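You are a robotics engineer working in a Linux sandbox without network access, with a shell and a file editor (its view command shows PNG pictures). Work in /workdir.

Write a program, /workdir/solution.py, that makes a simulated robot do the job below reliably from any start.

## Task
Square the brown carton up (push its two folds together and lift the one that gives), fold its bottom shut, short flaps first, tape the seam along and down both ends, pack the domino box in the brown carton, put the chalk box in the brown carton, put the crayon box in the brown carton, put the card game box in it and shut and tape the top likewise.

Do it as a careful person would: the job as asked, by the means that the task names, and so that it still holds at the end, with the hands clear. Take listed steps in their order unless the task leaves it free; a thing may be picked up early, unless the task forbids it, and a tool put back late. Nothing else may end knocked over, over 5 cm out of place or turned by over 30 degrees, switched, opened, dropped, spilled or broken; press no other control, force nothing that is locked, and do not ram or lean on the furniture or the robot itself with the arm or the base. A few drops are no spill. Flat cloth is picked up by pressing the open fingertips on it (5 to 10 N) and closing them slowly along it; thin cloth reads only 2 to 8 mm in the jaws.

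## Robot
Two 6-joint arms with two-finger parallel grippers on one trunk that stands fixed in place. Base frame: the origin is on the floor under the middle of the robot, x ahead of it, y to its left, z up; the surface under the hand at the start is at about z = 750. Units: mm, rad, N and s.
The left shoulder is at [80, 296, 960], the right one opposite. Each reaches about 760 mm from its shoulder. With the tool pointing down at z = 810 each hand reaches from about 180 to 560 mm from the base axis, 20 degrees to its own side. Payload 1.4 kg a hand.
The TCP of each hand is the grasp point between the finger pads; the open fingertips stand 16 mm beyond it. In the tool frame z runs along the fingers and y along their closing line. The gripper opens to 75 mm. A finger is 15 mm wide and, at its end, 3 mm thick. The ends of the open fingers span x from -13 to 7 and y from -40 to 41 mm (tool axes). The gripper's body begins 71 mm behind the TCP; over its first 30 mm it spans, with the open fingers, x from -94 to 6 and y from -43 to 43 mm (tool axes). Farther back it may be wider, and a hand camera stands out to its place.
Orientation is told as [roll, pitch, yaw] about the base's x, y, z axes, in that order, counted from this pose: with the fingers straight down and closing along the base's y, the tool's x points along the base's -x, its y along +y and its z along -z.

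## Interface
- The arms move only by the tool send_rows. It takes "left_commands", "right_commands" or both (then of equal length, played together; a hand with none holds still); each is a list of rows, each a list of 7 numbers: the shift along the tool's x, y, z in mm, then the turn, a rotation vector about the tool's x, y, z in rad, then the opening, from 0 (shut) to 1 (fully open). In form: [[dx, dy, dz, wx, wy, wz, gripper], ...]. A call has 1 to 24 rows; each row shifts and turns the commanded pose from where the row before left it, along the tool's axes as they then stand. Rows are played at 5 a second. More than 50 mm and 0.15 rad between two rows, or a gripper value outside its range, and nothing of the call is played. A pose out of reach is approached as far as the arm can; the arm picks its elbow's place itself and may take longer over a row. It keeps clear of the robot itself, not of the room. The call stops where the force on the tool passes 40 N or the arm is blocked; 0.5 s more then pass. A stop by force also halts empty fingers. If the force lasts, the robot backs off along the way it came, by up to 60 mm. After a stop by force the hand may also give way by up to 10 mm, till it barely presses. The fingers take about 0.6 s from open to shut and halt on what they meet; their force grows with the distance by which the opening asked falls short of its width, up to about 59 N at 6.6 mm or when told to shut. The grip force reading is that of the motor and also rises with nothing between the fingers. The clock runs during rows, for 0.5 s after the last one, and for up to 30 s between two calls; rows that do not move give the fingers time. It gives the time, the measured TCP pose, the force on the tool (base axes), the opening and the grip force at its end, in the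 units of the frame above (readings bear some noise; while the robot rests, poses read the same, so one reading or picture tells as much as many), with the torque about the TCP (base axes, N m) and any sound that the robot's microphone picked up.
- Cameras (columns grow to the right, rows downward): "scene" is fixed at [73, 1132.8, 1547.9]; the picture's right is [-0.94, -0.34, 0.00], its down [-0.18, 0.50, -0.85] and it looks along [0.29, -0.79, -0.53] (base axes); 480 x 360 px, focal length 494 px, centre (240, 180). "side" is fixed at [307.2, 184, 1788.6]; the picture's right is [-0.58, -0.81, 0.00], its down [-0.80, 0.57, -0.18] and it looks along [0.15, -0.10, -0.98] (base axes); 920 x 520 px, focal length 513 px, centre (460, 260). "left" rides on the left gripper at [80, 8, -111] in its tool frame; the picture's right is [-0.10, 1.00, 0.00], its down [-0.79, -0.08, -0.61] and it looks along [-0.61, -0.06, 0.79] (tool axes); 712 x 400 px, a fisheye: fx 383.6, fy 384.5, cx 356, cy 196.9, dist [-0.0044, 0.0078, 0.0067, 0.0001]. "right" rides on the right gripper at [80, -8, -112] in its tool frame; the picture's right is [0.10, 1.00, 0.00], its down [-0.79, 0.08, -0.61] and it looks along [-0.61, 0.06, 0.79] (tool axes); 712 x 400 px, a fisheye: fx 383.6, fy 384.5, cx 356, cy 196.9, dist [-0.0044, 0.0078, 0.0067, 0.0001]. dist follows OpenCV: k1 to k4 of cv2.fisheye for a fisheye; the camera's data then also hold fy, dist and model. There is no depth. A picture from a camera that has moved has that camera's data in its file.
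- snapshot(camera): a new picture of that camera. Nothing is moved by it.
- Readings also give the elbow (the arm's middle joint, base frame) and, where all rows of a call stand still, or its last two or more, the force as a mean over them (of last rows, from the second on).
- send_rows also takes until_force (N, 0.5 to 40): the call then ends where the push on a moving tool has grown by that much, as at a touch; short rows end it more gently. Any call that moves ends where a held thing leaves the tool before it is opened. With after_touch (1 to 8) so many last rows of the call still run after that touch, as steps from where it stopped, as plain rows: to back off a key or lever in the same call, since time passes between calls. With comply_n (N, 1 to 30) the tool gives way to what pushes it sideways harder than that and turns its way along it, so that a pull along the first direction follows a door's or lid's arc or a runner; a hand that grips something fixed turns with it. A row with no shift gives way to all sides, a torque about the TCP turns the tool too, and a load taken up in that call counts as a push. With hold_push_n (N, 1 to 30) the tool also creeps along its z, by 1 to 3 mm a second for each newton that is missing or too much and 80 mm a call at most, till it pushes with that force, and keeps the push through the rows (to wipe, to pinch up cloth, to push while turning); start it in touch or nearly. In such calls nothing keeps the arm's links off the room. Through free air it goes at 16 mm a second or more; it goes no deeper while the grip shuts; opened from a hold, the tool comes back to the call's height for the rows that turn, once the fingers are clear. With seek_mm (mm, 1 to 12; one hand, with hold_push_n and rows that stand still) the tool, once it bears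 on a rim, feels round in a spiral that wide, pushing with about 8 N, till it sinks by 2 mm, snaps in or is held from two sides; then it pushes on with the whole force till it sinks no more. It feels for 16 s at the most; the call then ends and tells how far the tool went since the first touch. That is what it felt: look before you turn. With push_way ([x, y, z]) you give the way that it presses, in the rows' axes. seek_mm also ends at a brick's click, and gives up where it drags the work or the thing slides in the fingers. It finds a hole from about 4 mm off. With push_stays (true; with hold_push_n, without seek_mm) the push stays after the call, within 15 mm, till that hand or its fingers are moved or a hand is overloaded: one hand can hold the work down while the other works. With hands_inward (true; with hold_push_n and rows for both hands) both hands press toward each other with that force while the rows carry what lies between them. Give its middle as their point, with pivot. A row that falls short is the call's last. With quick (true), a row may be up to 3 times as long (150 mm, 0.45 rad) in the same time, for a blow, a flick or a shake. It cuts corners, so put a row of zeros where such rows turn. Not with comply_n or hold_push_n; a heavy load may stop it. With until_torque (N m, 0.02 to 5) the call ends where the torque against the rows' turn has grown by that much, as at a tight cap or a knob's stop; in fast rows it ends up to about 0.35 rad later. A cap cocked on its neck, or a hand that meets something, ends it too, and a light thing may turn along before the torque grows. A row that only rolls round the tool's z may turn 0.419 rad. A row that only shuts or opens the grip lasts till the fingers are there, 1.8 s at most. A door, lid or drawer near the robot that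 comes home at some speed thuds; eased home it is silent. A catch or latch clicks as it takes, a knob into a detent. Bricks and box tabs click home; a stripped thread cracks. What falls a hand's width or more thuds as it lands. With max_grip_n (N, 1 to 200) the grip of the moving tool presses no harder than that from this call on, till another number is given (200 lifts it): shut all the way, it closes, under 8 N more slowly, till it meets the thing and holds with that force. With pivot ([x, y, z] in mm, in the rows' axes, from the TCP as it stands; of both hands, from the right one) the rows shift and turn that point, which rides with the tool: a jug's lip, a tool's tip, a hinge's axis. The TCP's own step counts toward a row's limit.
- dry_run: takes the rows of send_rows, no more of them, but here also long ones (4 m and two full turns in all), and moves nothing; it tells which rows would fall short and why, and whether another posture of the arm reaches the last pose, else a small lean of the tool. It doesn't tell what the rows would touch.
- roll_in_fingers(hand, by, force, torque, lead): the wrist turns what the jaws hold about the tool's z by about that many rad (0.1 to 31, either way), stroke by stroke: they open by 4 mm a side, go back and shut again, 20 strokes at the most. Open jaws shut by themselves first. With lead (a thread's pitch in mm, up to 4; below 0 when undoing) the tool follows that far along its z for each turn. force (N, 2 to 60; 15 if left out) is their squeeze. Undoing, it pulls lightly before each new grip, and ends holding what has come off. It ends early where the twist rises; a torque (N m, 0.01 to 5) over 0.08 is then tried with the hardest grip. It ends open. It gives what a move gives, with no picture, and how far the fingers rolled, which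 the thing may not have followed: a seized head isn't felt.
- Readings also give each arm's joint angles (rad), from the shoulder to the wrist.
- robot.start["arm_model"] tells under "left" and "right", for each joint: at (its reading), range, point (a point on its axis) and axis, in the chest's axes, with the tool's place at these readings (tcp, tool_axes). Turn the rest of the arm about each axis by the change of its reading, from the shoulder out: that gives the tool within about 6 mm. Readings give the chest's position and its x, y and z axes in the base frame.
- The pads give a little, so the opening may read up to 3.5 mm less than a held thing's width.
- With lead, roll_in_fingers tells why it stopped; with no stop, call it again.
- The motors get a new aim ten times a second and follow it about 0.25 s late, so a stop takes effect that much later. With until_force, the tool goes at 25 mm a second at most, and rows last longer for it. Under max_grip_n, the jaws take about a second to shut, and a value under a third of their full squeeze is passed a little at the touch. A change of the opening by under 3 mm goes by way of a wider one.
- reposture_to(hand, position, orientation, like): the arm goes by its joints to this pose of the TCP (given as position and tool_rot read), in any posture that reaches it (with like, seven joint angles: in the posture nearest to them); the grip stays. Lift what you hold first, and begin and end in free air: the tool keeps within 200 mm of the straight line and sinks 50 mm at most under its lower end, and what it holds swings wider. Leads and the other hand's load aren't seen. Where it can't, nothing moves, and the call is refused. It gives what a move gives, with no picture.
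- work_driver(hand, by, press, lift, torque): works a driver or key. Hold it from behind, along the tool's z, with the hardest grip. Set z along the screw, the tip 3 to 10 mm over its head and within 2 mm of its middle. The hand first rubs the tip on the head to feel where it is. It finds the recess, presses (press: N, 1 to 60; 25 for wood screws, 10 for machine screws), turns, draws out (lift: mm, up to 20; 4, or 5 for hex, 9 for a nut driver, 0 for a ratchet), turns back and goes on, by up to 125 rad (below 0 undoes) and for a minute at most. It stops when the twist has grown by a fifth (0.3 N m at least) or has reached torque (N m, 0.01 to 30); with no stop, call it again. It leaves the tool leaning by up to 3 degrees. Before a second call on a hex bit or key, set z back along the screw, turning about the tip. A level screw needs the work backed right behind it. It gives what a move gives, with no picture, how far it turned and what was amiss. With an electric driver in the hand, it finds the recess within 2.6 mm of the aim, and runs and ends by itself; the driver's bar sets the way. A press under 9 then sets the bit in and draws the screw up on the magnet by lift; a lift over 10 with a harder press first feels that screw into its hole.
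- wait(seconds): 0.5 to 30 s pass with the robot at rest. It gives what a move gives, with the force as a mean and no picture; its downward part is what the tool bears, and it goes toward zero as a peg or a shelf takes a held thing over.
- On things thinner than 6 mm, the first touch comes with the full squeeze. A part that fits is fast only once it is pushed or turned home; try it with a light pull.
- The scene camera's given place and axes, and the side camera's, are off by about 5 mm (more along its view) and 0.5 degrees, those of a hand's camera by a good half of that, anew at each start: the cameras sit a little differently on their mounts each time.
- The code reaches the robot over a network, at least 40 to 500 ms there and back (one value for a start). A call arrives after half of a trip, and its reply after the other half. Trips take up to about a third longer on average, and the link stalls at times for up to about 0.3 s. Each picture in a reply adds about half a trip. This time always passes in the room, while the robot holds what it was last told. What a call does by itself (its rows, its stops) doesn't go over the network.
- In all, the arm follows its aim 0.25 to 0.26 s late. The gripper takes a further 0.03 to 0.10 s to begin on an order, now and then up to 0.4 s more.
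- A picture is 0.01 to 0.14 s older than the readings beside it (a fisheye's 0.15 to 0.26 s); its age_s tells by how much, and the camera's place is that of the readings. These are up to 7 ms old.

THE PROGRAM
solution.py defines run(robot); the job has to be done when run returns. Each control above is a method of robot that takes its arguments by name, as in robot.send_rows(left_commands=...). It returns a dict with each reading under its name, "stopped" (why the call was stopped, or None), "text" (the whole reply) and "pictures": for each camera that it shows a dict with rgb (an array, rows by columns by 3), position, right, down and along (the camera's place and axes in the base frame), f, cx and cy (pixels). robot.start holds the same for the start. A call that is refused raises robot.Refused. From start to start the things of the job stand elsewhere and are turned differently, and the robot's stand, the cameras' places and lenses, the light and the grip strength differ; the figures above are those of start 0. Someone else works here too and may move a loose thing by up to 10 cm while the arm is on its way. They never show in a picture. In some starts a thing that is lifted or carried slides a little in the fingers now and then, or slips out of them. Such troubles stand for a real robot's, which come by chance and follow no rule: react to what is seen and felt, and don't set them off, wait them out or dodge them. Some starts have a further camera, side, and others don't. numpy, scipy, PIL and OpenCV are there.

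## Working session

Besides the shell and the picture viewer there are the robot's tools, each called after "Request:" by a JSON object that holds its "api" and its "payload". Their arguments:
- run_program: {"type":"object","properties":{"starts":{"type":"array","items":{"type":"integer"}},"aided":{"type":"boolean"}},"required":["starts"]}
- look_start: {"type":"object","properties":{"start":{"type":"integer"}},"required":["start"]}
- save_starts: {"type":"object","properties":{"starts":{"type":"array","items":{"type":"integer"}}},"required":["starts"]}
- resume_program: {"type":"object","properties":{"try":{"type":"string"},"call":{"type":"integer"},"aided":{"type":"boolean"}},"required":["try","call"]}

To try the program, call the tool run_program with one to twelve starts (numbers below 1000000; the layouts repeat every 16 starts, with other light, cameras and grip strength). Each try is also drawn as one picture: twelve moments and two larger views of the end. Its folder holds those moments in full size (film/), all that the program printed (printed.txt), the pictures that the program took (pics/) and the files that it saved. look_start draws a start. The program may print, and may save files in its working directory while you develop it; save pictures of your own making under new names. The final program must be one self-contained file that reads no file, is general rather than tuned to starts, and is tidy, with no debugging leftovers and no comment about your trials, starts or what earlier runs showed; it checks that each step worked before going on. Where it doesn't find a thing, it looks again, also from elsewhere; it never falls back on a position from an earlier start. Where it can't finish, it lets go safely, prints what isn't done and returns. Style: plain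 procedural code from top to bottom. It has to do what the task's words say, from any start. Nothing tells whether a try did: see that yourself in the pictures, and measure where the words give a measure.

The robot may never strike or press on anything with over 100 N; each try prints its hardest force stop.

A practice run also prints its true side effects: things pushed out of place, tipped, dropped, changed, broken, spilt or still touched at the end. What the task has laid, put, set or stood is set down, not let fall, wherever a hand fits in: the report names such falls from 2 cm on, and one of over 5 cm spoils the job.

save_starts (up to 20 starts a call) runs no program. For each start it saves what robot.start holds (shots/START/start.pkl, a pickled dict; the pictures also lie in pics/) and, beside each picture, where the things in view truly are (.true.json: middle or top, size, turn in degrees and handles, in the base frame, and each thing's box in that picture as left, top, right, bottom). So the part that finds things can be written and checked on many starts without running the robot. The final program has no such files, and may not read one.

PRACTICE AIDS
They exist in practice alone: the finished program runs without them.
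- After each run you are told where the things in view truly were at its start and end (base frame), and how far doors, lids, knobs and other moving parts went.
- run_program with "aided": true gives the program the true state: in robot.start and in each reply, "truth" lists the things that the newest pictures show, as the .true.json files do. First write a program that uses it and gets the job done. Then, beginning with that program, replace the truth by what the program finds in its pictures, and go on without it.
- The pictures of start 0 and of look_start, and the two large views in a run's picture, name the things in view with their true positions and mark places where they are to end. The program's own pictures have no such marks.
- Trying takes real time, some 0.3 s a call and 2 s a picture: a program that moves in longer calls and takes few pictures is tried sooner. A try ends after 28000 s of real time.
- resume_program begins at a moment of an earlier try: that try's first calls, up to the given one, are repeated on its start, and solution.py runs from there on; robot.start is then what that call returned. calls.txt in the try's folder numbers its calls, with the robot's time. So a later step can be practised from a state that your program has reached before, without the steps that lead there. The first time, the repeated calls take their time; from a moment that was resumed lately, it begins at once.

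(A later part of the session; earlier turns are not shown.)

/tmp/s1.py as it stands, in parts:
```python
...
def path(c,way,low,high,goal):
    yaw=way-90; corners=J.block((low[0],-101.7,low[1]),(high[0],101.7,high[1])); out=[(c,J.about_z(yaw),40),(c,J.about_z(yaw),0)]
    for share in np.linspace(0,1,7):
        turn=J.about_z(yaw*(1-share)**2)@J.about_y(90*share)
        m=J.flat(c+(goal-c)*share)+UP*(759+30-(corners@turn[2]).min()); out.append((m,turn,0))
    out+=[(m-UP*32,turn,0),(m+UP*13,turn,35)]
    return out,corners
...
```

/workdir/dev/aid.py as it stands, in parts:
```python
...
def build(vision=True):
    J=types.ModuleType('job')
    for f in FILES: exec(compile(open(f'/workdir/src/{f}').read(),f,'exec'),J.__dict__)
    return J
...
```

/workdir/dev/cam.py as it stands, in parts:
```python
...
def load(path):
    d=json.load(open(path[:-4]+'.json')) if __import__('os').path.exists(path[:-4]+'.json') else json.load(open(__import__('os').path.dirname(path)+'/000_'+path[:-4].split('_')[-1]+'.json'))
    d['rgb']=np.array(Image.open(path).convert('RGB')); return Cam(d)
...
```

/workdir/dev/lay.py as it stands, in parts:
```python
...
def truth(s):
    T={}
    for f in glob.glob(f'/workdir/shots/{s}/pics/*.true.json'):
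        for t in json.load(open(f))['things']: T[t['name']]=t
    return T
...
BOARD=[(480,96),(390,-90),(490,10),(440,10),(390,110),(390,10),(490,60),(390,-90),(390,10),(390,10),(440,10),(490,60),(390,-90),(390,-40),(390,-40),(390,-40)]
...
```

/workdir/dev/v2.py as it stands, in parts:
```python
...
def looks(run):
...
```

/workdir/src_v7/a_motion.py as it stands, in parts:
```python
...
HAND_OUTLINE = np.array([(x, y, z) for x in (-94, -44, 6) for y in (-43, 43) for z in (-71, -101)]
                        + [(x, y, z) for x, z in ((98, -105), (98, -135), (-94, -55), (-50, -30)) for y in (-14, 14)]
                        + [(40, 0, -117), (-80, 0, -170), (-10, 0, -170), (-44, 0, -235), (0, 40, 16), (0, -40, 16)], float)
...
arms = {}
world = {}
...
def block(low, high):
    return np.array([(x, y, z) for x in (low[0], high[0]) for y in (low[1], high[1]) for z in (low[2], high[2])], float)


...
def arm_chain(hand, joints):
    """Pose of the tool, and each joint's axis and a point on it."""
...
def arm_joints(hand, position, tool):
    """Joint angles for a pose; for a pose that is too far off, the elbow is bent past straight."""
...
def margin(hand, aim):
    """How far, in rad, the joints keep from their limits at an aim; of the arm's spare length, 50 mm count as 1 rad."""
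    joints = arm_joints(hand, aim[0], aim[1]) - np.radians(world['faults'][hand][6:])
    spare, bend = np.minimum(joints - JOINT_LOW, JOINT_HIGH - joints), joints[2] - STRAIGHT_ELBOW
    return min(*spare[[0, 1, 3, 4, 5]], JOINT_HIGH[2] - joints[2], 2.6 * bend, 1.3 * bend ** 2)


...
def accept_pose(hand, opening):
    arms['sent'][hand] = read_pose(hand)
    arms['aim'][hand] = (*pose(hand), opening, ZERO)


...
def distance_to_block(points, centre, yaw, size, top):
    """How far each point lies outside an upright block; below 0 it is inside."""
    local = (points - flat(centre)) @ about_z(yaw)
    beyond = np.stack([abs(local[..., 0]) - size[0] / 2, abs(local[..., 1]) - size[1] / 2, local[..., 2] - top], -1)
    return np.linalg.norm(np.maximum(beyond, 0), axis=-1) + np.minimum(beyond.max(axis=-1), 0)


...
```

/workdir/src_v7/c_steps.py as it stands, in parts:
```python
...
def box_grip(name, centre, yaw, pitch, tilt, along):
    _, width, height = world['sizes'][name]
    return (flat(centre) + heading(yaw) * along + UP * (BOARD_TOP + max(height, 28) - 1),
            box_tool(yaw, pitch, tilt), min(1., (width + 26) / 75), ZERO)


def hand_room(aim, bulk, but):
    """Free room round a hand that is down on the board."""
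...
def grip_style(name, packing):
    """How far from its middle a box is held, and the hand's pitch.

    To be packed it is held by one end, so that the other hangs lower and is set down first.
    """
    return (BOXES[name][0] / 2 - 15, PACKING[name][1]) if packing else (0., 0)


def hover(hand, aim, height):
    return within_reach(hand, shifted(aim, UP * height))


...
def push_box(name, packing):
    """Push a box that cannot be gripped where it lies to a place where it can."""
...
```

```bash
cd /workdir; sed -n '64,80p;90,102p' runs/058_start103/trace.txt | cut -c1-210; echo; grep -h "open_tube:40[01]" runs/058_start{108,109,110,111,99}/trace.txt | cut -c1-170; cat runs/058_start103/vis.txt | head -12 | cut -c1-200
```

```text
102 t130 back_off:9<square_up:467 l[1 -6 7 F -0 2 2 w19] | C 382 -104 765 top 1.00 -0.03 0.00 az 88 th 2 b 0 0 0 0 t 0 ? 0 0 chal 287 -316 774 y-107 t0 
103 t131 back_off:9<square_up:467 r[-0 14 1 F -0 0 1 w19] | C 382 -104 765 top 1.00 -0.03 0.00 az 88 th 2 b 0 0 0 0 t 0 ? 0 0 
104 t133 back_off:14<square_up:467 l[-3 -4 1 F 1 -1 -1 w19] | C 382 -104 765 top 1.00 -0.03 0.00 az 88 th 2 b 0 0 0 0 t 0 ? ? 0 
105 t134 REPOSTURE back_off:15<square_up:467 l[-2 -1 -1 F -0 0 -0 w19] | C 382 -104 765 top 1.00 -0.03 0.00 az 88 th 2 b 0 0 0 0 t 0 ? ? 0 
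106 t136 back_off:14<square_up:467 r[0 9 -4 F 2 1 0 w19] | C 382 -104 765 top 1.00 -0.03 0.00 az 88 th 2 b 0 0 0 0 t 0 ? 0 0 
107 t137 REPOSTURE back_off:15<square_up:467 r[-0 0 -1 F -1 -0 0 w19] | C 382 -104 765 top 1.00 -0.03 0.00 az 88 th 2 b 0 0 0 0 t 0 ? 0 0 
108 t140 back_off:21<square_up:467 l[-1 -1 -0 F -0 0 0 w75] r[0 -0 -1 F 1 1 1 w75] | C 382 -104 765 top 1.00 -0.03 0.00 az 88 th 2 b 0 0 0 0 t ? ? ? ? 
109 t142 look:93<see_carton:563  | C 382 -104 765 top 1.00 -0.03 0.00 az 88 th 2 b 0 0 0 0 t ? ? ? ? 
114 t148 open_tube:380<square_up:467 l[2 0 -1 F -3 -0 1 w10] r[0 -1 1 F 0 1 0 w0] | C 382 -104 766 top 1.00 -0.03 0.00 az 89 th 2 b 0 ? 0 0 t 0 ? 0 0 
115 t149 lower_to:377<open_tube:381 l[1 1 1 F -2 -1 1 w0] r[1 -0 3 F -1 -0 0 w0] | C 382 -104 766 top 1.00 -0.03 0.00 az 89 th 2 b 0 ? 0 0 t 0 ? 0 0 
116 t150 look:93<tube_stays:568  | C 382 -104 766 top 1.00 -0.03 0.00 az 89 th 2 b 0 ? 0 0 t 0 ? 0 0 
121 t152 lower_to:377<open_tube:384 l[1 1 2 F -1 1 0 w0] r[0 -1 2 F -0 -0 0 w0] | C 382 -104 765 top 1.00 -0.03 0.00 az 88 th 2 b 0 0 0 0 t 0 ? ? 0 
122 t154 open_tube:385<square_up:467 l[1 -1 6 F 0 1 2 w0] r[1 -0 4 F -1 -0 3 w0] | C 382 -104 765 top 1.00 -0.03 0.00 az 88 th 2 b 0 0 0 0 t 0 ? 0 0 
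123 t157 open_tube:386<square_up:467 l[-1 2 -1 F 0 3 3 w0] r[-0 4 -1 F -1 -4 2 w0] | C 382 -104 765 top 1.00 -0.03 0.00 az 88 th 2 b 0 0 0 0 t 0 ? 0 0 
124 t158 raise_corner:398<open_tube:400 l[-1 -1 0 F 1 11 2 w0] r[-0 2 -0 F -2 -11 1 w0] | C 382 -104 766 top 1.00 -0.03 0.00 az 88 th 2 b 0 0 0 0 t 0 ? 0 0 
125 t161 raise_corner:398<open_tube:401 l[-3 0 -0 F 1 -0 0 w0] r[0 -39 -68 F -0 0 0 w0] | C 381 -105 765 top 1.00 -0.03 0.00 az 88 th 2 b 0 0 0 0 t 0 ? 0 0 stopped in row 11 (right hand): the arm was blocked; t
126 t162 back_off:9<square_up:467 l[1 -4 8 F 1 1 1 w19] | C 378 -114 771 top 1.00 -0.05 0.00 az 87 th 2 b 0 0 0 0 t 0 ? 0 0 chal 286 -323 774 y-103 t0 card 496 -329 771 y-70 t0 
140 t184 look:93<see_box:388  | C 377 -114 766 top 1.00 -0.05 0.00 az 87 th 2 b 0 ? 0 0 t ? ? ? 0 
144 t186 grip_box:194<pick_box:223 r[0 1 3 F 0 1 0 w72] | C 378 -114 765 top 1.00 -0.04 -0.00 az 87 th 2 b 0 ? 0 0 t ? ? 0 0 
145 t187 grip_box:195<pick_box:223 r[0 0 3 F 0 1 -0 w72] | C 378 -114 765 top 1.00 -0.04 -0.00 az 87 th 2 b 0 ? 0 0 t ? ? 0 0 
146 t188 look:93<see_box:388  | C 378 -114 765 top 1.00 -0.04 -0.00 az 87 th 2 b 0 ? 0 0 t ? ? 0 0 
150 t191 grip_box:199<pick_box:223 r[1 -0 2 F -0 -1 0 w72] | C 378 -114 765 top 1.00 -0.04 -0.00 az 87 th 2 b 0 ? 0 0 t ? ? 0 0 
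151 t193 grip_box:203<pick_box:223 r[-0 0 1 F 0 -1 1 w45] | C 378 -114 765 top 1.00 -0.04 -0.00 az 87 th 2 b 0 ? 0 0 t ? ? 0 0 
152 t194 grip_box:208<pick_box:223 r[-3 2 -4 F -0 -1 -3 w45] | C 377 -114 766 top 1.00 -0.05 0.00 az 87 th 2 b 0 ? 0 0 t ? ? ? 0 chal 283 -321 824 y-103 t0 
153 t199 approach:123<set_box_down:233 r[0 1 1 F 0 0 0 w45] | C 377 -114 766 top 1.00 -0.05 0.00 az 87 th 2 b 0 ? 0 0 t ? ? ? 0 chal 279 -335 864 y0 t1 
154 t200 approach:124<set_box_down:233 r[-0 1 1 F 1 0 -1 w45] | C 377 -114 766 top 1.00 -0.05 0.00 az 87 th 2 b 0 ? 0 0 t ? ? ? 0 chal 279 -335 834 y0 t1 
155 t202 set_box_down:234<move_box_clear:270 r[0 0 4 F 0 0 6 w45] | C 377 -114 766 top 1.00 -0.05 0.00 az 87 th 2 b 0 ? 0 0 t ? ? ? 0 chal 280 -335 774 y0 t1 
156 t203 set_box_down:236<move_box_clear:270 r[0 0 3 F 0 1 -1 w70] | C 377 -114 766 top 1.00 -0.05 0.00 az 87 th 2 b 0 ? 0 0 t ? ? ? 0 
157 t204 lift_away:128<set_box_down:237 r[-1 0 -1 F 0 -0 -0 w70] | C 377 -114 766 top 1.00 -0.05 0.00 az 87 th 2 b 0 ? 0 0 t ? ? ? 0 
158 t206 set_box_down:238<move_box_clear:270 r[0 -2 -3 F -1 -1 -2 w75] | C 377 -114 766 top 1.00 -0.05 0.00 az 87 th 2 b 0 ? 0 0 t ? ? ? 0 

113 t124 raise_corner:398<open_tube:400 l[-0 -2 -0 F 0 11 1 w0] r[-2 2 -2 F -1 -12 0 w0] | C 389 -85 765 top 1.00 -0.01 0.00 az 89 th 2 b 0 -0 0 0 t 0 ? 0 0 
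114 t129 raise_corner:398<open_tube:401 l[2 -0 -1 F 0 8 2 w0] r[-2 -1 -1 F -0 -8 4 w0] | C 390 -67 809 top 1.00 -0.02 0.00 az 89 th 41 b 0 -0 0 0 t 0 ? 0 0 
114 t169 raise_corner:398<open_tube:400 l[-0 -1 -0 F -1 12 2 w0] r[-1 3 -1 F 1 -12 -1 w0] | C 390 -34 766 top 1.00 -0.01 0.00 az 90 th 2 b 0 -0 0 0 t 0 -0 ? 0 
115 t174 raise_corner:398<open_tube:401 l[-0 -0 -1 F 0 8 3 w0] r[-0 0 0 F -2 -9 4 w0] | C 390 -16 810 top 1.00 -0.01 0.00 az 89 th 42 b 0 -0 0 0 t 0 -0 ? 0 
104 t122 raise_corner:398<open_tube:400 l[0 -1 -0 F 2 12 1 w0] r[1 3 -1 F 0 -12 0 w0] | C 390 -33 766 top 1.00 0.00 0.00 az 90 th 2 b 0 -0 0 0 t 0 -0 ? 0 
105 t127 raise_corner:398<open_tube:401 l[0 -0 -1 F 1 7 1 w0] r[2 -0 0 F -0 -8 4 w0] | C 391 -15 810 top 1.00 0.00 0.00 az 90 th 42 b 0 -0 0 0 t 0 -0 ? 0 
144 t152 raise_corner:398<open_tube:400 l[-2 -2 0 F 1 11 1 w0] r[1 2 -0 F 1 -11 -0 w0] | C 390 -40 766 top 1.00 0.00 0.01 az 90 th 2 b 0 -0 0 0 t 0 -0 ? 0 
145 t157 raise_corner:398<open_tube:401 l[-2 -1 -0 F 1 9 2 w0] r[3 -0 2 F 0 -8 3 w0] | C 391 -22 810 top 1.00 0.01 0.00 az 90 th 42 b 0 -0 0 0 t 0 -0 ? 0 
128 t178 raise_corner:398<open_tube:400 l[0 -1 -0 F 0 12 1 w0] r[-1 2 -2 F -1 -12 -1 w0] | C 405 10 765 top 1.00 0.00 0.00 az 90 th 2 b 0 -0 0 0 t 0 ? 0 0 
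129 t184 raise_corner:398<open_tube:401 l[2 -1 -0 F 0 7 2 w0] r[-3 -3 -2 F -0 -8 3 w0] | C 405 27 809 top 1.00 -0.01 0.00 az 89 th 41 b 0 -0 0 0 t 0 ? 0 0 
4 c19 ok board 388.8 -90.2 -0.2 -0.1 -0.0 -0.2 -3.6 0.8 0.7 | -0.1 -0.1 -0.1 -1.9 -1.1 2.0 | 0.77 cpu3
4 c19 ok carton lying e 0.2 -3.4 -0.5 -0.0  ((0.56),[(0.57)]) cpu1
4 c19 ok gun e -0.3 -2.1 0.3 ((3.34),(0.46)) cpu1
4 c19 ok domino box survey e -0.2 -0.5 0.2  ((6.31),[(0.87),(0.59)]) cpu1
4 c19 ok chalk box survey e -1.3 -1.3 -0.2  ((5.72),[(0.81),(0.36)]) cpu1
4 c19 ok crayon box survey e 0.6 -1.1 -0.6  ((6.67),[(0.86),(0.22)]) cpu1
4 c19 ok card game box survey e -0.9 -1.7 0.4  ((7.64),[(0.85),(0.22)]) cpu1
5 c25 ok crayon box see_box e 0.7 0.2 -0.4  ((1.16),[(0.57),(0.19)]) cpu2
6 c31 ok crayon box see_box e 1.5 0.6 -0.5  ((0.96),[(0.85),(0.11)]) cpu0
7 c46 ok crayon box find_box e 0.1 -0.5 0.2  ((2.51),[(0.74),(0.30)]) cpu1
8 c53 ok tube_stays True ((0.51),[(330.79),(80.99),(-6.32),(2.24)]) cpu1
9 c65 ok carton lying e -0.5 -5.8 -0.4 0.5  ((0.59),[(0.59),(0.59),(0.26),(0.24),(0.19),(0.58),(0.59),(0.2),(0.24),(0.17)]) cpu2
```

```bash
cd /workdir; ls dev; sed -n '30,56p' runs/058_start103/trace.txt | cut -c1-190; grep -h "open_tube:40[01]" runs/058_start103/trace.txt | cut -c1-150; sed -n '75,78p' runs/058_start103/calls.txt | cut -c1-200
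```

```text
__pycache__
aid.py
aid_v4.py
arm2.py
cam.py
col.py
crop.py
e1.py
e2.py
e3.py
ed.py
fake.py
fake2.py
fk.sh
hand.py
kin.py
last.sh
lay.py
lib.py
lk.py
mont.py
p.sh
s1.py
s10.py
s11.py
s12.py
s13.py
s2.py
s3.py
s4.py
s5.py
s6.py
s7.py
s8.py
s9.py
steps.py
t1.py
t10.py
t11.py
t12.py
t13.py
t14.py
t15.py
t16.py
t16_.py
t17.py
t18.py
t19.py
t2.py
t20.py
t21.py
t22.py
t23.py
t24.py
t25.py
t26.py
t27.py
t28.py
t29.py
t3.py
t4.py
t5.py
t6.py
t7.py
t8.py
t9.py
tr.sh
v2.py
vh.py
x1.py
48 t60 slide_flat_carton:329<place_flat_carton:456 l[-0 1 3 F -0 -0 -0 w0] r[0 -0 3 F 0 -0 2 w0] | C 323 12 765 top 0.99 -0.11 0.00 az 84 th 2 b 0 -0 0 0 t 0 -0 0 0 
49 t61 look:93<tube_stays:568  | C 323 12 765 top 0.99 -0.11 0.00 az 84 th 2 b 0 -0 0 0 t 0 -0 0 0 
54 t63 slide_flat_carton:332<place_flat_carton:456 l[1 -1 3 F 0 -0 1 w0] r[1 -1 2 F 0 1 0 w0] | C 323 12 765 top 0.99 -0.11 -0.00 az 84 th 2 b 0 -0 0 0 t 0 ? 0 ? 
55 t65 slide_flat_carton:333<place_flat_carton:456 l[2 -0 3 F -0 0 4 w0] r[1 -0 4 F 0 -0 2 w0] | C 323 12 765 top 0.99 -0.11 -0.00 az 84 th 2 b 0 -0 0 0 t 0 ? 0 ? 
56 t68 slide_flat_carton:334<place_flat_carton:456 l[0 -3 -2 F 0 6 -0 w0] r[1 4 -1 F -1 -6 -1 w0] | C 322 10 766 top 0.99 -0.12 0.00 az 83 th 2 b 0 -0 0 0 t 0 ? ? 0 
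57 t71 slide_flat_carton:335<place_flat_carton:456 l[0 -3 -0 F -0 6 -1 w0] r[0 6 1 F -1 -7 -0 w0] | C 384 -72 770 top 1.00 -0.01 0.01 az 89 th 2 b 0 -0 0 0 t 0 ? 0 0 
58 t73 slide_flat_carton:337<place_flat_carton:456 l[-0 -0 -4 F 1 -1 0 w0] r[-1 1 -2 F 0 1 -1 w0] | C 385 -72 765 top 1.00 -0.01 0.00 az 89 th 2 b 0 -0 0 0 t 0 ? 0 0 
59 t74 slide_flat_carton:338<place_flat_carton:456 l[-2 1 -4 F -1 0 -0 w0] r[-3 1 -2 F 0 0 -0 w0] | C 385 -72 765 top 1.00 -0.01 0.00 az 89 th 2 b 0 -0 0 0 t 0 ? 0 0 
60 t77 slide_flat_carton:340<place_flat_carton:456 l[3 2 1 F -0 -0 1 w74] r[-2 3 -0 F 1 -0 -1 w75] | C 385 -72 765 top 1.00 -0.01 -0.00 az 89 th 2 b 0 -0 0 0 t ? ? ? ? 
61 t78 look:93<see_carton:563  | C 385 -72 765 top 1.00 -0.01 -0.00 az 89 th 2 b 0 -0 0 0 t ? ? ? ? 
66 t83 open_tube:380<square_up:467 l[1 1 1 F -0 -0 0 w9] r[-0 -1 1 F 1 1 0 w0] | C 385 -72 766 top 1.00 -0.01 0.00 az 89 th 2 b 0 ? 0 0 t 0 ? 0 0 
67 t85 lower_to:377<open_tube:381 l[1 0 3 F -0 0 0 w0] r[1 0 2 F -1 -0 0 w0] | C 385 -72 766 top 1.00 -0.01 0.00 az 89 th 2 b 0 ? 0 0 t 0 ? 0 0 
68 t86 look:93<tube_stays:568  | C 385 -72 766 top 1.00 -0.01 0.00 az 89 th 2 b 0 ? 0 0 t 0 ? 0 0 
73 t88 lower_to:377<open_tube:384 l[2 -0 3 F -1 -0 1 w0] r[2 -0 3 F 0 -0 0 w0] | C 385 -72 765 top 1.00 -0.01 0.00 az 89 th 2 b 0 -0 0 0 t 0 ? 0 0 
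74 t90 open_tube:385<square_up:467 l[1 -1 6 F -1 1 2 w0] r[2 -1 4 F 2 -0 3 w0] | C 385 -72 765 top 1.00 -0.01 0.00 az 89 th 2 b 0 -0 0 0 t 0 ? 0 0 
75 t92 open_tube:386<square_up:467 l[-0 2 -1 F 0 5 2 w0] r[-1 4 -1 F 1 -4 2 w0] | C 384 -73 765 top 1.00 -0.01 0.00 az 89 th 2 b 0 -0 0 0 t 0 ? 0 0 
76 t93 raise_corner:398<open_tube:400 l[-1 -1 -0 F 0 12 2 w0] r[0 2 0 F -0 -14 0 w0] | C 385 -73 766 top 1.00 -0.01 0.00 az 90 th 2 b 0 -0 0 0 t 0 ? 0 0 
77 t96 raise_corner:398<open_tube:401 l[-4 -0 -1 F -0 0 1 w0] r[-1 -41 -67 F -1 -1 -1 w0] | C 383 -74 765 top 1.00 -0.02 0.00 az 89 th 2 b 0 -0 0 0 t 0 ? 0 0 stopped in row 13 (right hand): 
78 t98 back_off:9<square_up:467 l[1 -6 7 F 1 1 1 w19] | C 383 -88 765 top 1.00 -0.01 0.00 az 89 th 2 b 0 0 0 0 t 0 ? 0 0 
79 t99 back_off:9<square_up:467 r[1 10 0 F -0 -0 0 w19] | C 383 -88 765 top 1.00 -0.01 0.00 az 89 th 2 b 0 0 0 0 t 0 ? 0 0 
80 t101 back_off:14<square_up:467 l[-1 -5 1 F -1 0 -2 w19] | C 383 -88 765 top 1.00 -0.01 0.00 az 89 th 2 b 0 0 0 0 t 0 ? ? 0 
81 t102 REPOSTURE back_off:15<square_up:467 l[-2 -2 -2 F 2 -0 -1 w19] | C 383 -88 765 top 1.00 -0.01 0.00 az 89 th 2 b 0 0 0 0 t 0 ? ? 0 
82 t104 back_off:14<square_up:467 r[3 8 -4 F 1 0 -2 w19] | C 383 -88 765 top 1.00 -0.01 0.00 az 89 th 2 b 0 0 0 0 t 0 ? 0 0 
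83 t104 REPOSTURE back_off:15<square_up:467 r[-0 -0 -1 F -2 -0 -0 w19] | C 383 -88 765 top 1.00 -0.01 0.00 az 89 th 2 b 0 0 0 0 t 0 ? 0 0 
84 t108 back_off:21<square_up:467 l[-1 -0 3 F 1 -0 1 w75] r[1 -1 -0 F -1 -1 -1 w75] | C 383 -88 765 top 1.00 -0.01 0.00 az 89 th 2 b 0 0 0 0 t ? ? ? ? 
85 t109 look:93<see_carton:563  | C 383 -88 765 top 1.00 -0.01 0.00 az 89 th 2 b 0 0 0 0 t ? ? ? ? 
90 t115 open_tube:380<square_up:467 l[1 1 -0 F 2 0 0 w0] r[1 1 2 F 0 -0 -0 w0] | C 383 -89 766 top 1.00 -0.01 0.00 az 89 th 2 b 0 ? 0 0 t 0 ? 0 0 
76 t93 raise_corner:398<open_tube:400 l[-1 -1 -0 F 0 12 2 w0] r[0 2 0 F -0 -14 0 w0] | C 385 -73 766 top 1.00 -0.01 0.00 az 90 th 2 b 0 -0 0 0 t 0 ? 0
77 t96 raise_corner:398<open_tube:401 l[-4 -0 -1 F -0 0 1 w0] r[-1 -41 -67 F -1 -1 -1 w0] | C 383 -74 765 top 1.00 -0.02 0.00 az 89 th 2 b 0 -0 0 0 t 
100 t126 raise_corner:398<open_tube:400 l[-1 -1 0 F -0 12 2 w0] r[-0 2 -1 F -0 -12 -1 w0] | C 383 -89 766 top 1.00 -0.01 0.00 az 89 th 2 b 0 0 0 0 t 0
101 t129 raise_corner:398<open_tube:401 l[-4 -0 -1 F 0 -1 1 w0] r[2 -44 -65 F -0 1 0 w0] | C 382 -90 765 top 1.00 -0.01 0.00 az 89 th 2 b 0 0 0 0 t 0 
124 t158 raise_corner:398<open_tube:400 l[-1 -1 0 F 1 11 2 w0] r[-0 2 -0 F -2 -11 1 w0] | C 382 -104 766 top 1.00 -0.03 0.00 az 88 th 2 b 0 0 0 0 t 0 
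125 t161 raise_corner:398<open_tube:401 l[-3 0 -0 F 1 -0 0 w0] r[0 -39 -68 F -0 0 0 w0] | C 381 -105 765 top 1.00 -0.03 0.00 az 88 th 2 b 0 0 0 0 t 0 
226 t278 raise_corner:398<open_tube:400 l[-0 -1 0 F 0 10 1 w0] r[1 2 -1 F 1 -11 0 w0] | C 385 -94 766 top 1.00 0.01 0.00 az 91 th 2 b 0 0 0 0 t 0 ? 0 
227 t281 raise_corner:398<open_tube:401 l[-2 0 -1 F 0 0 -0 w0] r[3 -39 -67 F -0 -0 -1 w0] | C 383 -95 765 top 1.00 0.01 0.00 az 90 th 2 b 0 0 0 0 t 0 
250 t309 raise_corner:398<open_tube:400 l[-0 -1 0 F -0 12 2 w0] r[1 2 -2 F 1 -13 -0 w0] | C 383 -110 766 top 1.00 0.00 0.00 az 90 th 2 b 0 0 0 0 t 0 ?
251 t312 raise_corner:398<open_tube:401 l[-2 1 -0 F 0 -0 -1 w0] r[3 -44 -66 F -0 0 1 w0] | C 383 -111 765 top 1.00 0.00 0.00 az 90 th 2 b 0 0 0 0 t 0 
321 t398 raise_corner:398<open_tube:400 l[1 -1 -0 F 0 13 2 w0] r[0 2 -1 F 2 -14 -1 w0] | C 383 -93 766 top 1.00 0.01 0.00 az 91 th 2 b 0 0 0 0 t 0 ? 0
322 t401 raise_corner:398<open_tube:401 l[-0 0 -1 F 1 1 -0 w0] r[1 -41 -70 F -2 -0 1 w0] | C 382 -93 765 top 1.00 0.01 0.00 az 91 th 2 b 0 0 0 0 t 0 ?
75 92.0 s send_rows
76 93.4 s send_rows
77 96.5 s send_rows
78 97.7 s send_rows
```

```bash
cd /workdir; grep -n "push_box\|back_off" runs/058_start105/trace.txt | head -14 | cut -c1-330; grep -B3 -A4 "reach" runs/058_start111/trace.txt | head -20| cut -c1-330; grep -c "reach" runs/058_*/trace.txt | tr '\n' ' '
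```

```text
258:364 t541 approach:123<push_box:167 l[-1 3 3 F -0 1 0 w75] | C 404 17 811 top 0.00 -0.00 1.00 az 89 th 89 b 90 ? ? ? t 0 -1 ? 0 
259:365 t542 approach:124<push_box:167 l[-1 3 8 F -0 -0 0 w75] | C 404 17 811 top 0.00 -0.00 1.00 az 89 th 89 b 90 ? ? ? t 0 -1 ? 0 left hand out of reach, approached as far as the arm can: row 1 (row 1: the arm would meet the robot's body; short by 6.0 mm and 0.0 rad)
261:370 t545 push_box:170<pick_box:220 l[-1 2 42 F -0 -0 0 w39] | C 404 17 811 top 0.00 -0.00 1.00 az 89 th 89 b 90 ? ? ? t 0 -1 ? 0 left hand out of reach, approached as far as the arm can: row 1 (row 1: the arm would meet the robot's body; short by 24.0 mm and 0.0 rad)
262:371 t545 push_box:171<pick_box:220 l[-1 2 88 F 0 -0 1 w21] | C 404 17 811 top 0.00 -0.00 1.00 az 89 th 89 b 90 ? ? ? t 0 -1 ? 0 left hand out of reach, approached as far as the arm can: row 1 (row 1: the arm would meet the robot's body; short by 35.0 mm and 0.0 rad)
263:372 t547 back_off:9<pack_box:945 l[-1 2 35 F 0 -0 0 w40] | C 404 17 811 top 0.00 -0.00 1.00 az 89 th 89 b 90 ? ? ? t 0 -1 ? 0 left hand out of reach, approached as far as the arm can: row 1 (row 1: the arm would meet the robot's body; short by 35.0 mm and 0.0 rad)
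264:373 t548 back_off:9<pack_box:945 r[0 1 -2 F 0 0 1 w75] | C 404 17 811 top 0.00 -0.00 1.00 az 89 th 89 b 90 ? ? ? t 0 -1 ? 0 
265:374 t548 back_off:14<pack_box:945 l[-2 1 -116 F 1 0 0 w40] | C 404 17 811 top 0.00 -0.00 1.00 az 89 th 89 b 90 ? ? ? t 0 -1 ? 0 left hand out of reach, approached as far as the arm can: row 1 (row 1: the arm would meet the robot's body; short by 23.0 mm and 0.0 rad)
266:376 t549 REPOSTURE back_off:15<pack_box:945 r[-0 -1 -1 F 1 -0 -0 w75] | C 404 17 811 top 0.00 -0.00 1.00 az 89 th 89 b 90 ? ? ? t 0 -1 ? 0 
267:377 t551 back_off:21<pack_box:945 l[-34 172 -214 F -1 -0 0 w75] r[-0 -1 -1 F 0 0 -1 w75] | C 404 17 811 top 0.00 -0.00 1.00 az 89 th 89 b 90 ? ? ? t 0 -1 ? 0 left hand out of reach, approached as far as the arm can: row 1 (row 1: the arm would meet the robot's body; short by 20.0 mm and 0.105 rad)
268:378 t551 back_off:9<pack_box:945 l[-5 14 -12 F -1 1 0 w75] | C 404 17 811 top 0.00 -0.00 1.00 az 89 th 89 b 90 ? ? ? t 0 -1 ? 0 left hand out of reach, approached as far as the arm can: row 1 (row 1: the arm would meet the robot's body; short by 20.0 mm and 0.105 rad)
269:379 t552 back_off:9<pack_box:945 r[-0 -0 -1 F -0 -0 -1 w75] | C 404 17 811 top 0.00 -0.00 1.00 az 89 th 89 b 90 ? ? ? t 0 -1 ? 0 
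270:380 t555 back_off:14<pack_box:945 l[0 0 -1 F -1 1 -1 w75] | C 404 17 811 top -0.00 0.00 1.00 az 89 th 89 b ? ? ? ? t 0 -1 1 0 
271:381 t555 REPOSTURE back_off:15<pack_box:945 l[0 1 -0 F 0 0 -1 w75] | C 404 17 811 top -0.00 0.00 1.00 az 89 th 89 b ? ? ? ? t 0 -1 1 0 
272:382 t556 REPOSTURE back_off:15<pack_box:945 r[-0 -0 -1 F 0 -1 0 w75] | C 404 17 811 top -0.00 0.00 1.00 az 89 th 89 b ? ? ? ? t 0 -1 1 0 
60 t69 push_box:175<pick_box:220 l[1 -2 -1 F 0 -1 0 w75] | C 390 -40 765 top 1.00 0.00 -0.00 az 90 th 2 b 0 -0 0 0 t ? -0 ? ? 
61 t70 look:93<find_box:384  | C 390 -40 765 top 1.00 0.00 -0.00 az 90 th 2 b 0 -0 0 0 t ? -0 ? ? 
66 t72 approach:122<grip_box:190 l[1 -0 -1 F -1 1 0 w75] | C 390 -40 765 top 1.00 0.00 -0.01 az 90 th 2 b 0 -0 0 0 t ? ? ? ? 
67 t75 approach:123<grip_box:190 r[8 -20 42 F -0 -0 0 w71] | C 390 -40 765 top 1.00 -0.00 -0.00 az 90 th 2 b 0 -0 0 0 t ? ? ? ? right hand out of reach, approached as far as the arm can: row 12 (row 12: the arm would meet the other arm; short by 5.0 mm and 0.017 rad)
68 t76 back_off:9<clear_areas:278 l[1 -0 -1 F 0 -1 0 w75] | C 390 -40 765 top 1.00 -0.00 -0.00 az 90 th 2 b 0 -0 0 0 t ? ? ? ? 
69 t77 back_off:9<clear_areas:278 r[3 -4 4 F -0 -0 1 w75] | C 390 -40 765 top 1.00 -0.00 -0.00 az 90 th 2 b 0 -0 0 0 t ? ? ? ? right hand out of reach, approached as far as the arm can: row 1 (row 1: the arm would meet the other arm; short by 5.0 mm and 0.017 rad)
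71 t78 back_off:14<clear_areas:278 r[2 1 -70 F -1 0 -0 w75] | C 390 -40 765 top 1.00 -0.00 -0.00 az 90 th 2 b 0 -0 0 0 t ? ? ? ? right hand out of reach, approached as far as the arm can: row 1 (row 1: the arm would meet the other arm; short by 9.0 mm and 0.017 rad)
73 t80 back_off:21<clear_areas:278 l[-0 1 -0 F -0 2 -1 w75] r[0 3 0 F -0 1 1 w75] | C 390 -40 765 top 1.00 -0.00 -0.00 az 90 th 2 b 0 -0 0 0 t ? ? ? ? 
74 t81 REPOSTURE back_off:21<clear_areas:278 l[0 0 -1 F -1 1 -2 w75] | C 390 -40 765 top 1.00 -0.00 -0.00 az 90 th 2 b 0 -0 0 0 t ? ? ? ? 
75 t82 REPOSTURE back_off:21<clear_areas:278 r[0 2 0 F 0 0 0 w75] | C 390 -40 765 top 1.00 -0.00 -0.00 az 90 th 2 b 0 -0 0 0 t ? ? ? ? 
76 t82 look:93<find_box:384  | C 390 -40 765 top 1.00 -0.00 -0.00 az 90 th 2 b 0 -0 0 0 t ? ? ? ? 
runs/058_start101/trace.txt:0 runs/058_start103/trace.txt:0 runs/058_start104/trace.txt:0 runs/058_start105/trace.txt:28 runs/058_start107/trace.txt:0 runs/058_start108/trace.txt:0 runs/058_start109/trace.txt:0 runs/058_start110/trace.txt:0 runs/058_start111/trace.txt:3 runs/058_start99/trace.txt:0 
```

```bash
cd /workdir; cat > dev/w.py <<'E'
import sys,pickle,copy; sys.path.insert(0,'/workdir/dev')
import aid, numpy as np
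def at(run,call):
    """job module with the world of the last look at or before a call"""
    L=[l for l in pickle.load(open(f'/workdir/runs/{run}/looks.pkl','rb')) if l['n']<=call][-1]
    J=aid.build(); J.world.update(copy.deepcopy(L['world'])); J.arms.update(reply=L['reply'],astray=set(),sent={},aim={},source={},load={h:None for h in J.HANDS},held=L['held'])
    for h in J.HANDS: J.accept_pose(h,1.)
    return J,L
E
cat > /tmp/a.py <<'E'
import sys; sys.path.insert(0,'/workdir/dev')
from w import *
J,L=at('058_start105',364); W=J.world; n='crayon box'
print(W['boxes'],W['bulk'])
c,y=W['boxes'][n]
for way in (y,y+180):
  for pitch in (0,20):
    for tilt in (-18,-12,0,12,18):
        a=J.box_grip(n,c,way,pitch,tilt,J.grip_style(n,True)[0]); hand=a[0]+J.HAND_OUTLINE@a[1].T
        tips = a[0] + J.block((-26, -a[2] * 37.5 - 6, 0), (7, a[2] * 37.5 + 6, 0)) @ a[1].T
        print(round(way),pitch,tilt,'m %.2f room %.0f'%(J.margin('left',a),J.hand_room(a,W['bulk'],n)),'beam %.0f tips %.0f'%(J.distance_to_block(hand,*J.BEAM).min(),J.distance_to_block(tips,*J.BEAM).min()),np.round(J.arm_joints('left',*a[:2]),2))
def ap(hand,aim,h):
    print(hand,aim[0],'\n',aim[1].round(2),J.arm_joints(hand,*aim[:2]).round(2)); 
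    for hh in (0,45,80,110):
        a=J.hover(hand,aim,hh); print(hh,a[0],a[1][:,2].round(2),J.distance_to_block(a[0]+J.HAND_OUTLINE@a[1].T,*J.BEAM).round(0), [p.round(0) for _,p in J.arm_chain(hand,J.arm_joints(hand,*a[:2]))[2][2:5]])
    raise SystemExit
J.approach=ap
J.push_box(n,True)
E
python3 /tmp/a.py
```

```text
{'chalk box': (array([237.4, -76.8,   0. ]), np.float64(83.696882205312)), 'crayon box': (array([234.6, 248.3,   0. ]), np.float64(109.57859630332497)), 'card game box': (array([ 547.4, -210.8,    0. ]), np.float64(74.91977079778238))} (array([404.3,  17. ,   0. ]), np.float64(89.97214983974919), array([208.8, 144. ]), np.float64(933.2991961697284))
110 0 -18 m 0.18 room -23 beam -6 tips 22 [-0.6 -0.1  2.9  0.2 -0.2  0.7]
110 0 -12 m 0.25 room -15 beam 1 tips 21 [-0.5 -0.1  2.8  0.3 -0.1  0.8]
110 0 0 m 0.39 room -2 beam 19 tips 20 [-0.3  0.1  2.7  0.4 -0.   0.9]
110 0 12 m 0.55 room -1 beam 24 tips 21 [-0.2  0.2  2.5  0.6  0.1  1. ]
110 0 18 m 0.63 room 0 beam 23 tips 22 [-0.2  0.3  2.4  0.7  0.2  1.1]
110 20 -18 m -0.01 room -39 beam -15 tips 23 [-0.2 -0.5  3.1  0.1  0.1  1. ]
110 20 -12 m 0.07 room -29 beam -11 tips 22 [-0.1 -0.3  3.   0.2  0.2  1.1]
110 20 0 m 0.25 room -10 beam 4 tips 21 [-0.  -0.1  2.8  0.3  0.3  1.2]
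110 20 12 m 0.43 room -1 beam 21 tips 21 [0.  0.1 2.6 0.5 0.4 1.2]
110 20 18 m 0.52 room -0 beam 25 tips 22 [0.1 0.2 2.5 0.6 0.4 1.3]
290 0 -18 m 0.12 room 2 beam 36 tips 38 [-0.1  0.3  2.5  0.7  0.1 -2. ]
290 0 -12 m 0.08 room -6 beam 28 tips 37 [-0.1  0.2  2.5  0.6  0.1 -2. ]
290 0 0 m -0.03 room -21 beam 13 tips 36 [-0.2 -0.   2.7  0.4 -0.  -2.1]
290 0 12 m -0.14 room -39 beam -5 tips 37 [-0.4 -0.1  2.9  0.3 -0.1 -2.3]
290 0 18 m -0.21 room -48 beam -14 tips 38 [-0.4 -0.2  2.9  0.2 -0.2 -2.3]
290 20 -18 m -0.07 room -11 beam 43 tips 41 [-0.3  0.4  2.3  0.9 -0.1 -2.2]
290 20 -12 m -0.14 room -3 beam 44 tips 39 [-0.4  0.3  2.4  0.9 -0.1 -2.3]
290 20 0 m -0.29 room -10 beam 24 tips 36 [-0.5  0.2  2.5  0.7 -0.2 -2.4]
290 20 12 m -0.47 room -29 beam 5 tips 35 [-0.6  0.1  2.6  0.6 -0.4 -2.6]
290 20 18 m -0.56 room -37 beam -3 tips 36 [-0.7  0.1  2.6  0.6 -0.4 -2.7]
left [211.4 320.2 784.8] 
 [[-0.9 -0.3 -0.1]
 [-0.3  0.9 -0.1]
 [ 0.1  0.  -1. ]] [ 0.2  0.2  2.5  0.6  0.  -0.1]
0 [211.4 320.2 784.8] [-0.1 -0.1 -1. ] [163. 167. 134. 138. 116. 120.  87.  91.  70.  73.  41.  45.  17.  17.  47.  47. 151. 142. 107.  97.  36. 159. 107. 177.  36.  63.] [array([ 135.,  315., 1218.]), array([ 284.,  345., 1017.]), array([274., 343., 943.])]
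45 [211.4 320.2 829.8] [-0.1 -0.1 -1. ] [163. 170. 134. 142. 117. 126.  88.  99.  71.  87.  44.  64.  62.  62.  92.  92. 151. 142. 107.  97.  73. 180. 139. 211.  36.  63.] [array([  94.,  307., 1224.]), array([ 284.,  345., 1062.]), array([274., 343., 988.])]
80 [211.4 320.2 864.8] [-0.1 -0.1 -1. ] [167. 180. 139. 153. 124. 141.  98. 117.  86. 109.  65.  92.  97.  97. 127. 127. 152. 143. 107.  97. 105. 202. 169. 240.  36.  63.] [array([  71.,  302., 1224.]), array([ 284.,  345., 1097.]), array([ 274.,  343., 1023.])]
110 [211.4 320.2 894.8] [-0.1 -0.1 -1. ] [176. 193. 150. 168. 138. 159. 114. 138. 107. 133.  91. 119. 127. 127. 157. 157. 159. 151. 112. 103. 135. 223. 195. 267.  36.  63.] [array([  56.,  299., 1223.]), array([ 284.,  345., 1127.]), array([ 274.,  343., 1053.])]
```

```bash
cd /workdir; sed -n 50,62p runs/058_start111/trace.txt | cut -c1-200; grep -n "chal" runs/058_start111/trace.txt | head -12| cut -c1-60,130-220; python3 - <<'E'
import sys; sys.path.insert(0,'/workdir/dev')
import lay
for k in range(16):
    T=lay.truth(k); T2=lay.truth(k+16); T={**T2,**T}
    print(k,lay.BOARD[k],*[f"{n[:4]}({T[n]['centre'][0]:.0f},{T[n]['centre'][1]:.0f},{T[n]['yaw']%180:.0f})" for n in ('domino box','chalk box','crayon box','card game box')])
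E
```

```text
81 t85 approach:122<grip_box:190 r[0 1 -0 F 0 0 0 w75] | C 390 -40 765 top 1.00 -0.00 -0.00 az 90 th 2 b 0 -0 0 0 t ? ? ? ? 
82 t88 approach:123<grip_box:190 l[0 2 2 F -0 -0 1 w71] | C 390 -40 765 top 1.00 -0.00 -0.00 az 90 th 2 b 0 -0 0 0 t 0 ? 0 ? 
83 t88 approach:124<grip_box:190 l[1 0 1 F 0 -1 -0 w71] | C 390 -40 765 top 1.00 -0.00 -0.00 az 90 th 2 b 0 -0 0 0 t 0 ? 0 ? 
84 t90 look:93<see_box:388  | C 390 -40 765 top 1.00 -0.00 -0.00 az 90 th 2 b 0 -0 0 0 t 0 ? 0 ? 
88 t91 grip_box:194<pick_box:223 l[2 0 2 F -2 1 1 w71] | C 390 -40 765 top 1.00 -0.00 -0.00 az 90 th 2 b 0 -0 0 0 t 0 ? 0 ? 
89 t92 grip_box:195<pick_box:223 l[2 0 2 F 0 0 -0 w71] | C 390 -40 765 top 1.00 -0.00 -0.00 az 90 th 2 b 0 -0 0 0 t 0 ? 0 ? 
90 t93 look:93<see_box:388  | C 390 -40 765 top 1.00 -0.00 -0.00 az 90 th 2 b 0 -0 0 0 t 0 ? 0 ? 
94 t95 grip_box:199<pick_box:223 l[1 -1 2 F 0 0 -0 w71] | C 390 -40 765 top 1.00 -0.00 -0.00 az 90 th 2 b 0 -0 0 0 t 0 ? 0 ? 
95 t97 grip_box:203<pick_box:223 l[0 -1 1 F 0 -0 3 w47] | C 390 -40 765 top 1.00 -0.00 -0.00 az 90 th 2 b 0 -0 0 0 t 0 ? 0 ? 
96 t98 grip_box:208<pick_box:223 l[-1 2 -4 F -1 0 -1 w46] | C 390 -40 765 top 1.00 -0.00 -0.00 az 90 th 2 b 0 -0 0 0 t 0 ? 0 ? chal 221 49 822 y-96 t6 
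97 t102 approach:123<set_box_down:233 l[-1 -0 -1 F 0 -1 -2 w45] | C 390 -40 765 top 1.00 -0.00 -0.00 az 90 th 2 b 0 -0 0 0 t 0 ? 0 ? chal 248 192 860 y-75 t3 
98 t103 approach:124<set_box_down:233 l[-1 -1 -1 F -0 0 -1 w45] | C 390 -40 765 top 1.00 -0.00 -0.00 az 90 th 2 b 0 -0 0 0 t 0 ? 0 ? chal 248 191 830 y-75 t3 
99 t105 set_box_down:234<move_box_clear:270 l[-1 0 5 F -1 2 11 w45] | C 390 -40 765 top 1.00 -0.00 -0.00 az 90 th 2 b 0 -0 0 0 t 0 ? 0 ? chal 248 192 775 y-74 t2 
2:1 t2 lookouts:105<survey:583 l[1 1 -2 F 0 0 0 w75] r[3 0 - ? 0 t ? ? ? ? domi 478 226 777 y-77 t0 chal 213 -34 774 y-99 t0 cray 359 306 773 y55 t0 ca
37:58 t66 push_box:172<pick_box:220 l[-1 -3 -2 F 1 -3 -1 w19? chal 225 47 774 y-97 t0 
59:96 t98 grip_box:208<pick_box:223 l[-1 2 -4 F -1 0 -1 w46] chal 221 49 822 y-96 t6 
60:97 t102 approach:123<set_box_down:233 l[-1 -0 -1 F 0 -1 - ? 0 ? chal 248 192 860 y-75 t3 
61:98 t103 approach:124<set_box_down:233 l[-1 -1 -1 F -0 0 - ? 0 ? chal 248 191 830 y-75 t3 
62:99 t105 set_box_down:234<move_box_clear:270 l[-1 0 5 F -1 t 0 ? 0 ? chal 248 192 775 y-74 t2 
279:403 t572 grip_box:208<pick_box:223 l[-2 2 -1 F -1 0 -1 w-0 ? 1 chal 247 193 825 y-74 t1 
280:404 t573 lift_away:128<put_in_carton:912 l[-2 1 -3 F -1  t 0 -0 1 1 chal 247 193 902 y-74 t1 
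281:405 t576 put_in_carton:915<pack_box:945 l[1 2 -2 F 2 -2  0 -0 1 1 chal 409 6 989 y-4 t14 
282:406 t576 put_in_carton:916<pack_box:945 l[0 3 -2 F -1 0 t 0 -0 1 1 chal 408 4 991 y-4 t14 
283:407 t579 put_in_carton:917<pack_box:945 l[2 2 1 F 1 -0 -0 -0 1 1 chal 386 5 865 y-2 t19 
284:408 t582 put_in_carton:919<pack_box:945 l[2 2 1 F 0 -0 0? -0 1 1 chal 386 -44 798 y-5 t22 
0 (480, 96) domi(538,413,92) chal(390,-139,2) cray(426,330,9) card(562,-149,166)
1 (390, -90) domi(510,218,137) chal(345,-323,108) cray(341,237,149) card(497,-297,173)
2 (490, 10) domi(629,297,171) chal(423,-220,179) cray(482,348,139) card(535,-225,5)
3 (440, 10) domi(585,321,92) chal(302,-210,43) cray(411,298,108) card(509,-221,100)
4 (390, 110) domi(539,381,157) chal(247,-127,122) cray(348,376,84) card(550,43,81)
5 (390, 10) domi(474,288,108) chal(397,-232,91) cray(268,286,16) card(501,-226,34)
6 (490, 60) domi(574,377,52) chal(327,-137,112) cray(377,282,52) card(535,-175,5)
7 (390, -90) domi(533,178,82) chal(288,-311,71) cray(433,246,30) card(495,-323,111)
8 (390, 10) domi(477,357,132) chal(300,-225,2) cray(249,251,133) card(537,-224,114)
9 (390, 10) domi(513,315,69) chal(235,-83,84) cray(234,249,110) card(515,-232,25)
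10 (440, 10) domi(600,174,98) chal(350,-225,2) cray(330,230,163) card(485,-225,5)
11 (490, 60) domi(580,341,95) chal(337,72,87) cray(380,378,60) card(652,-99,99)
12 (390, -90) domi(459,255,136) chal(249,-311,36) cray(334,135,142) card(435,-325,5)
13 (390, -40) domi(472,263,162) chal(388,-270,67) cray(324,309,31) card(510,-277,163)
14 (390, -40) domi(502,206,116) chal(300,-275,2) cray(313,296,53) card(499,-278,75)
15 (390, -40) domi(478,226,103) chal(213,-34,81) cray(359,306,56) card(435,-275,5)
```

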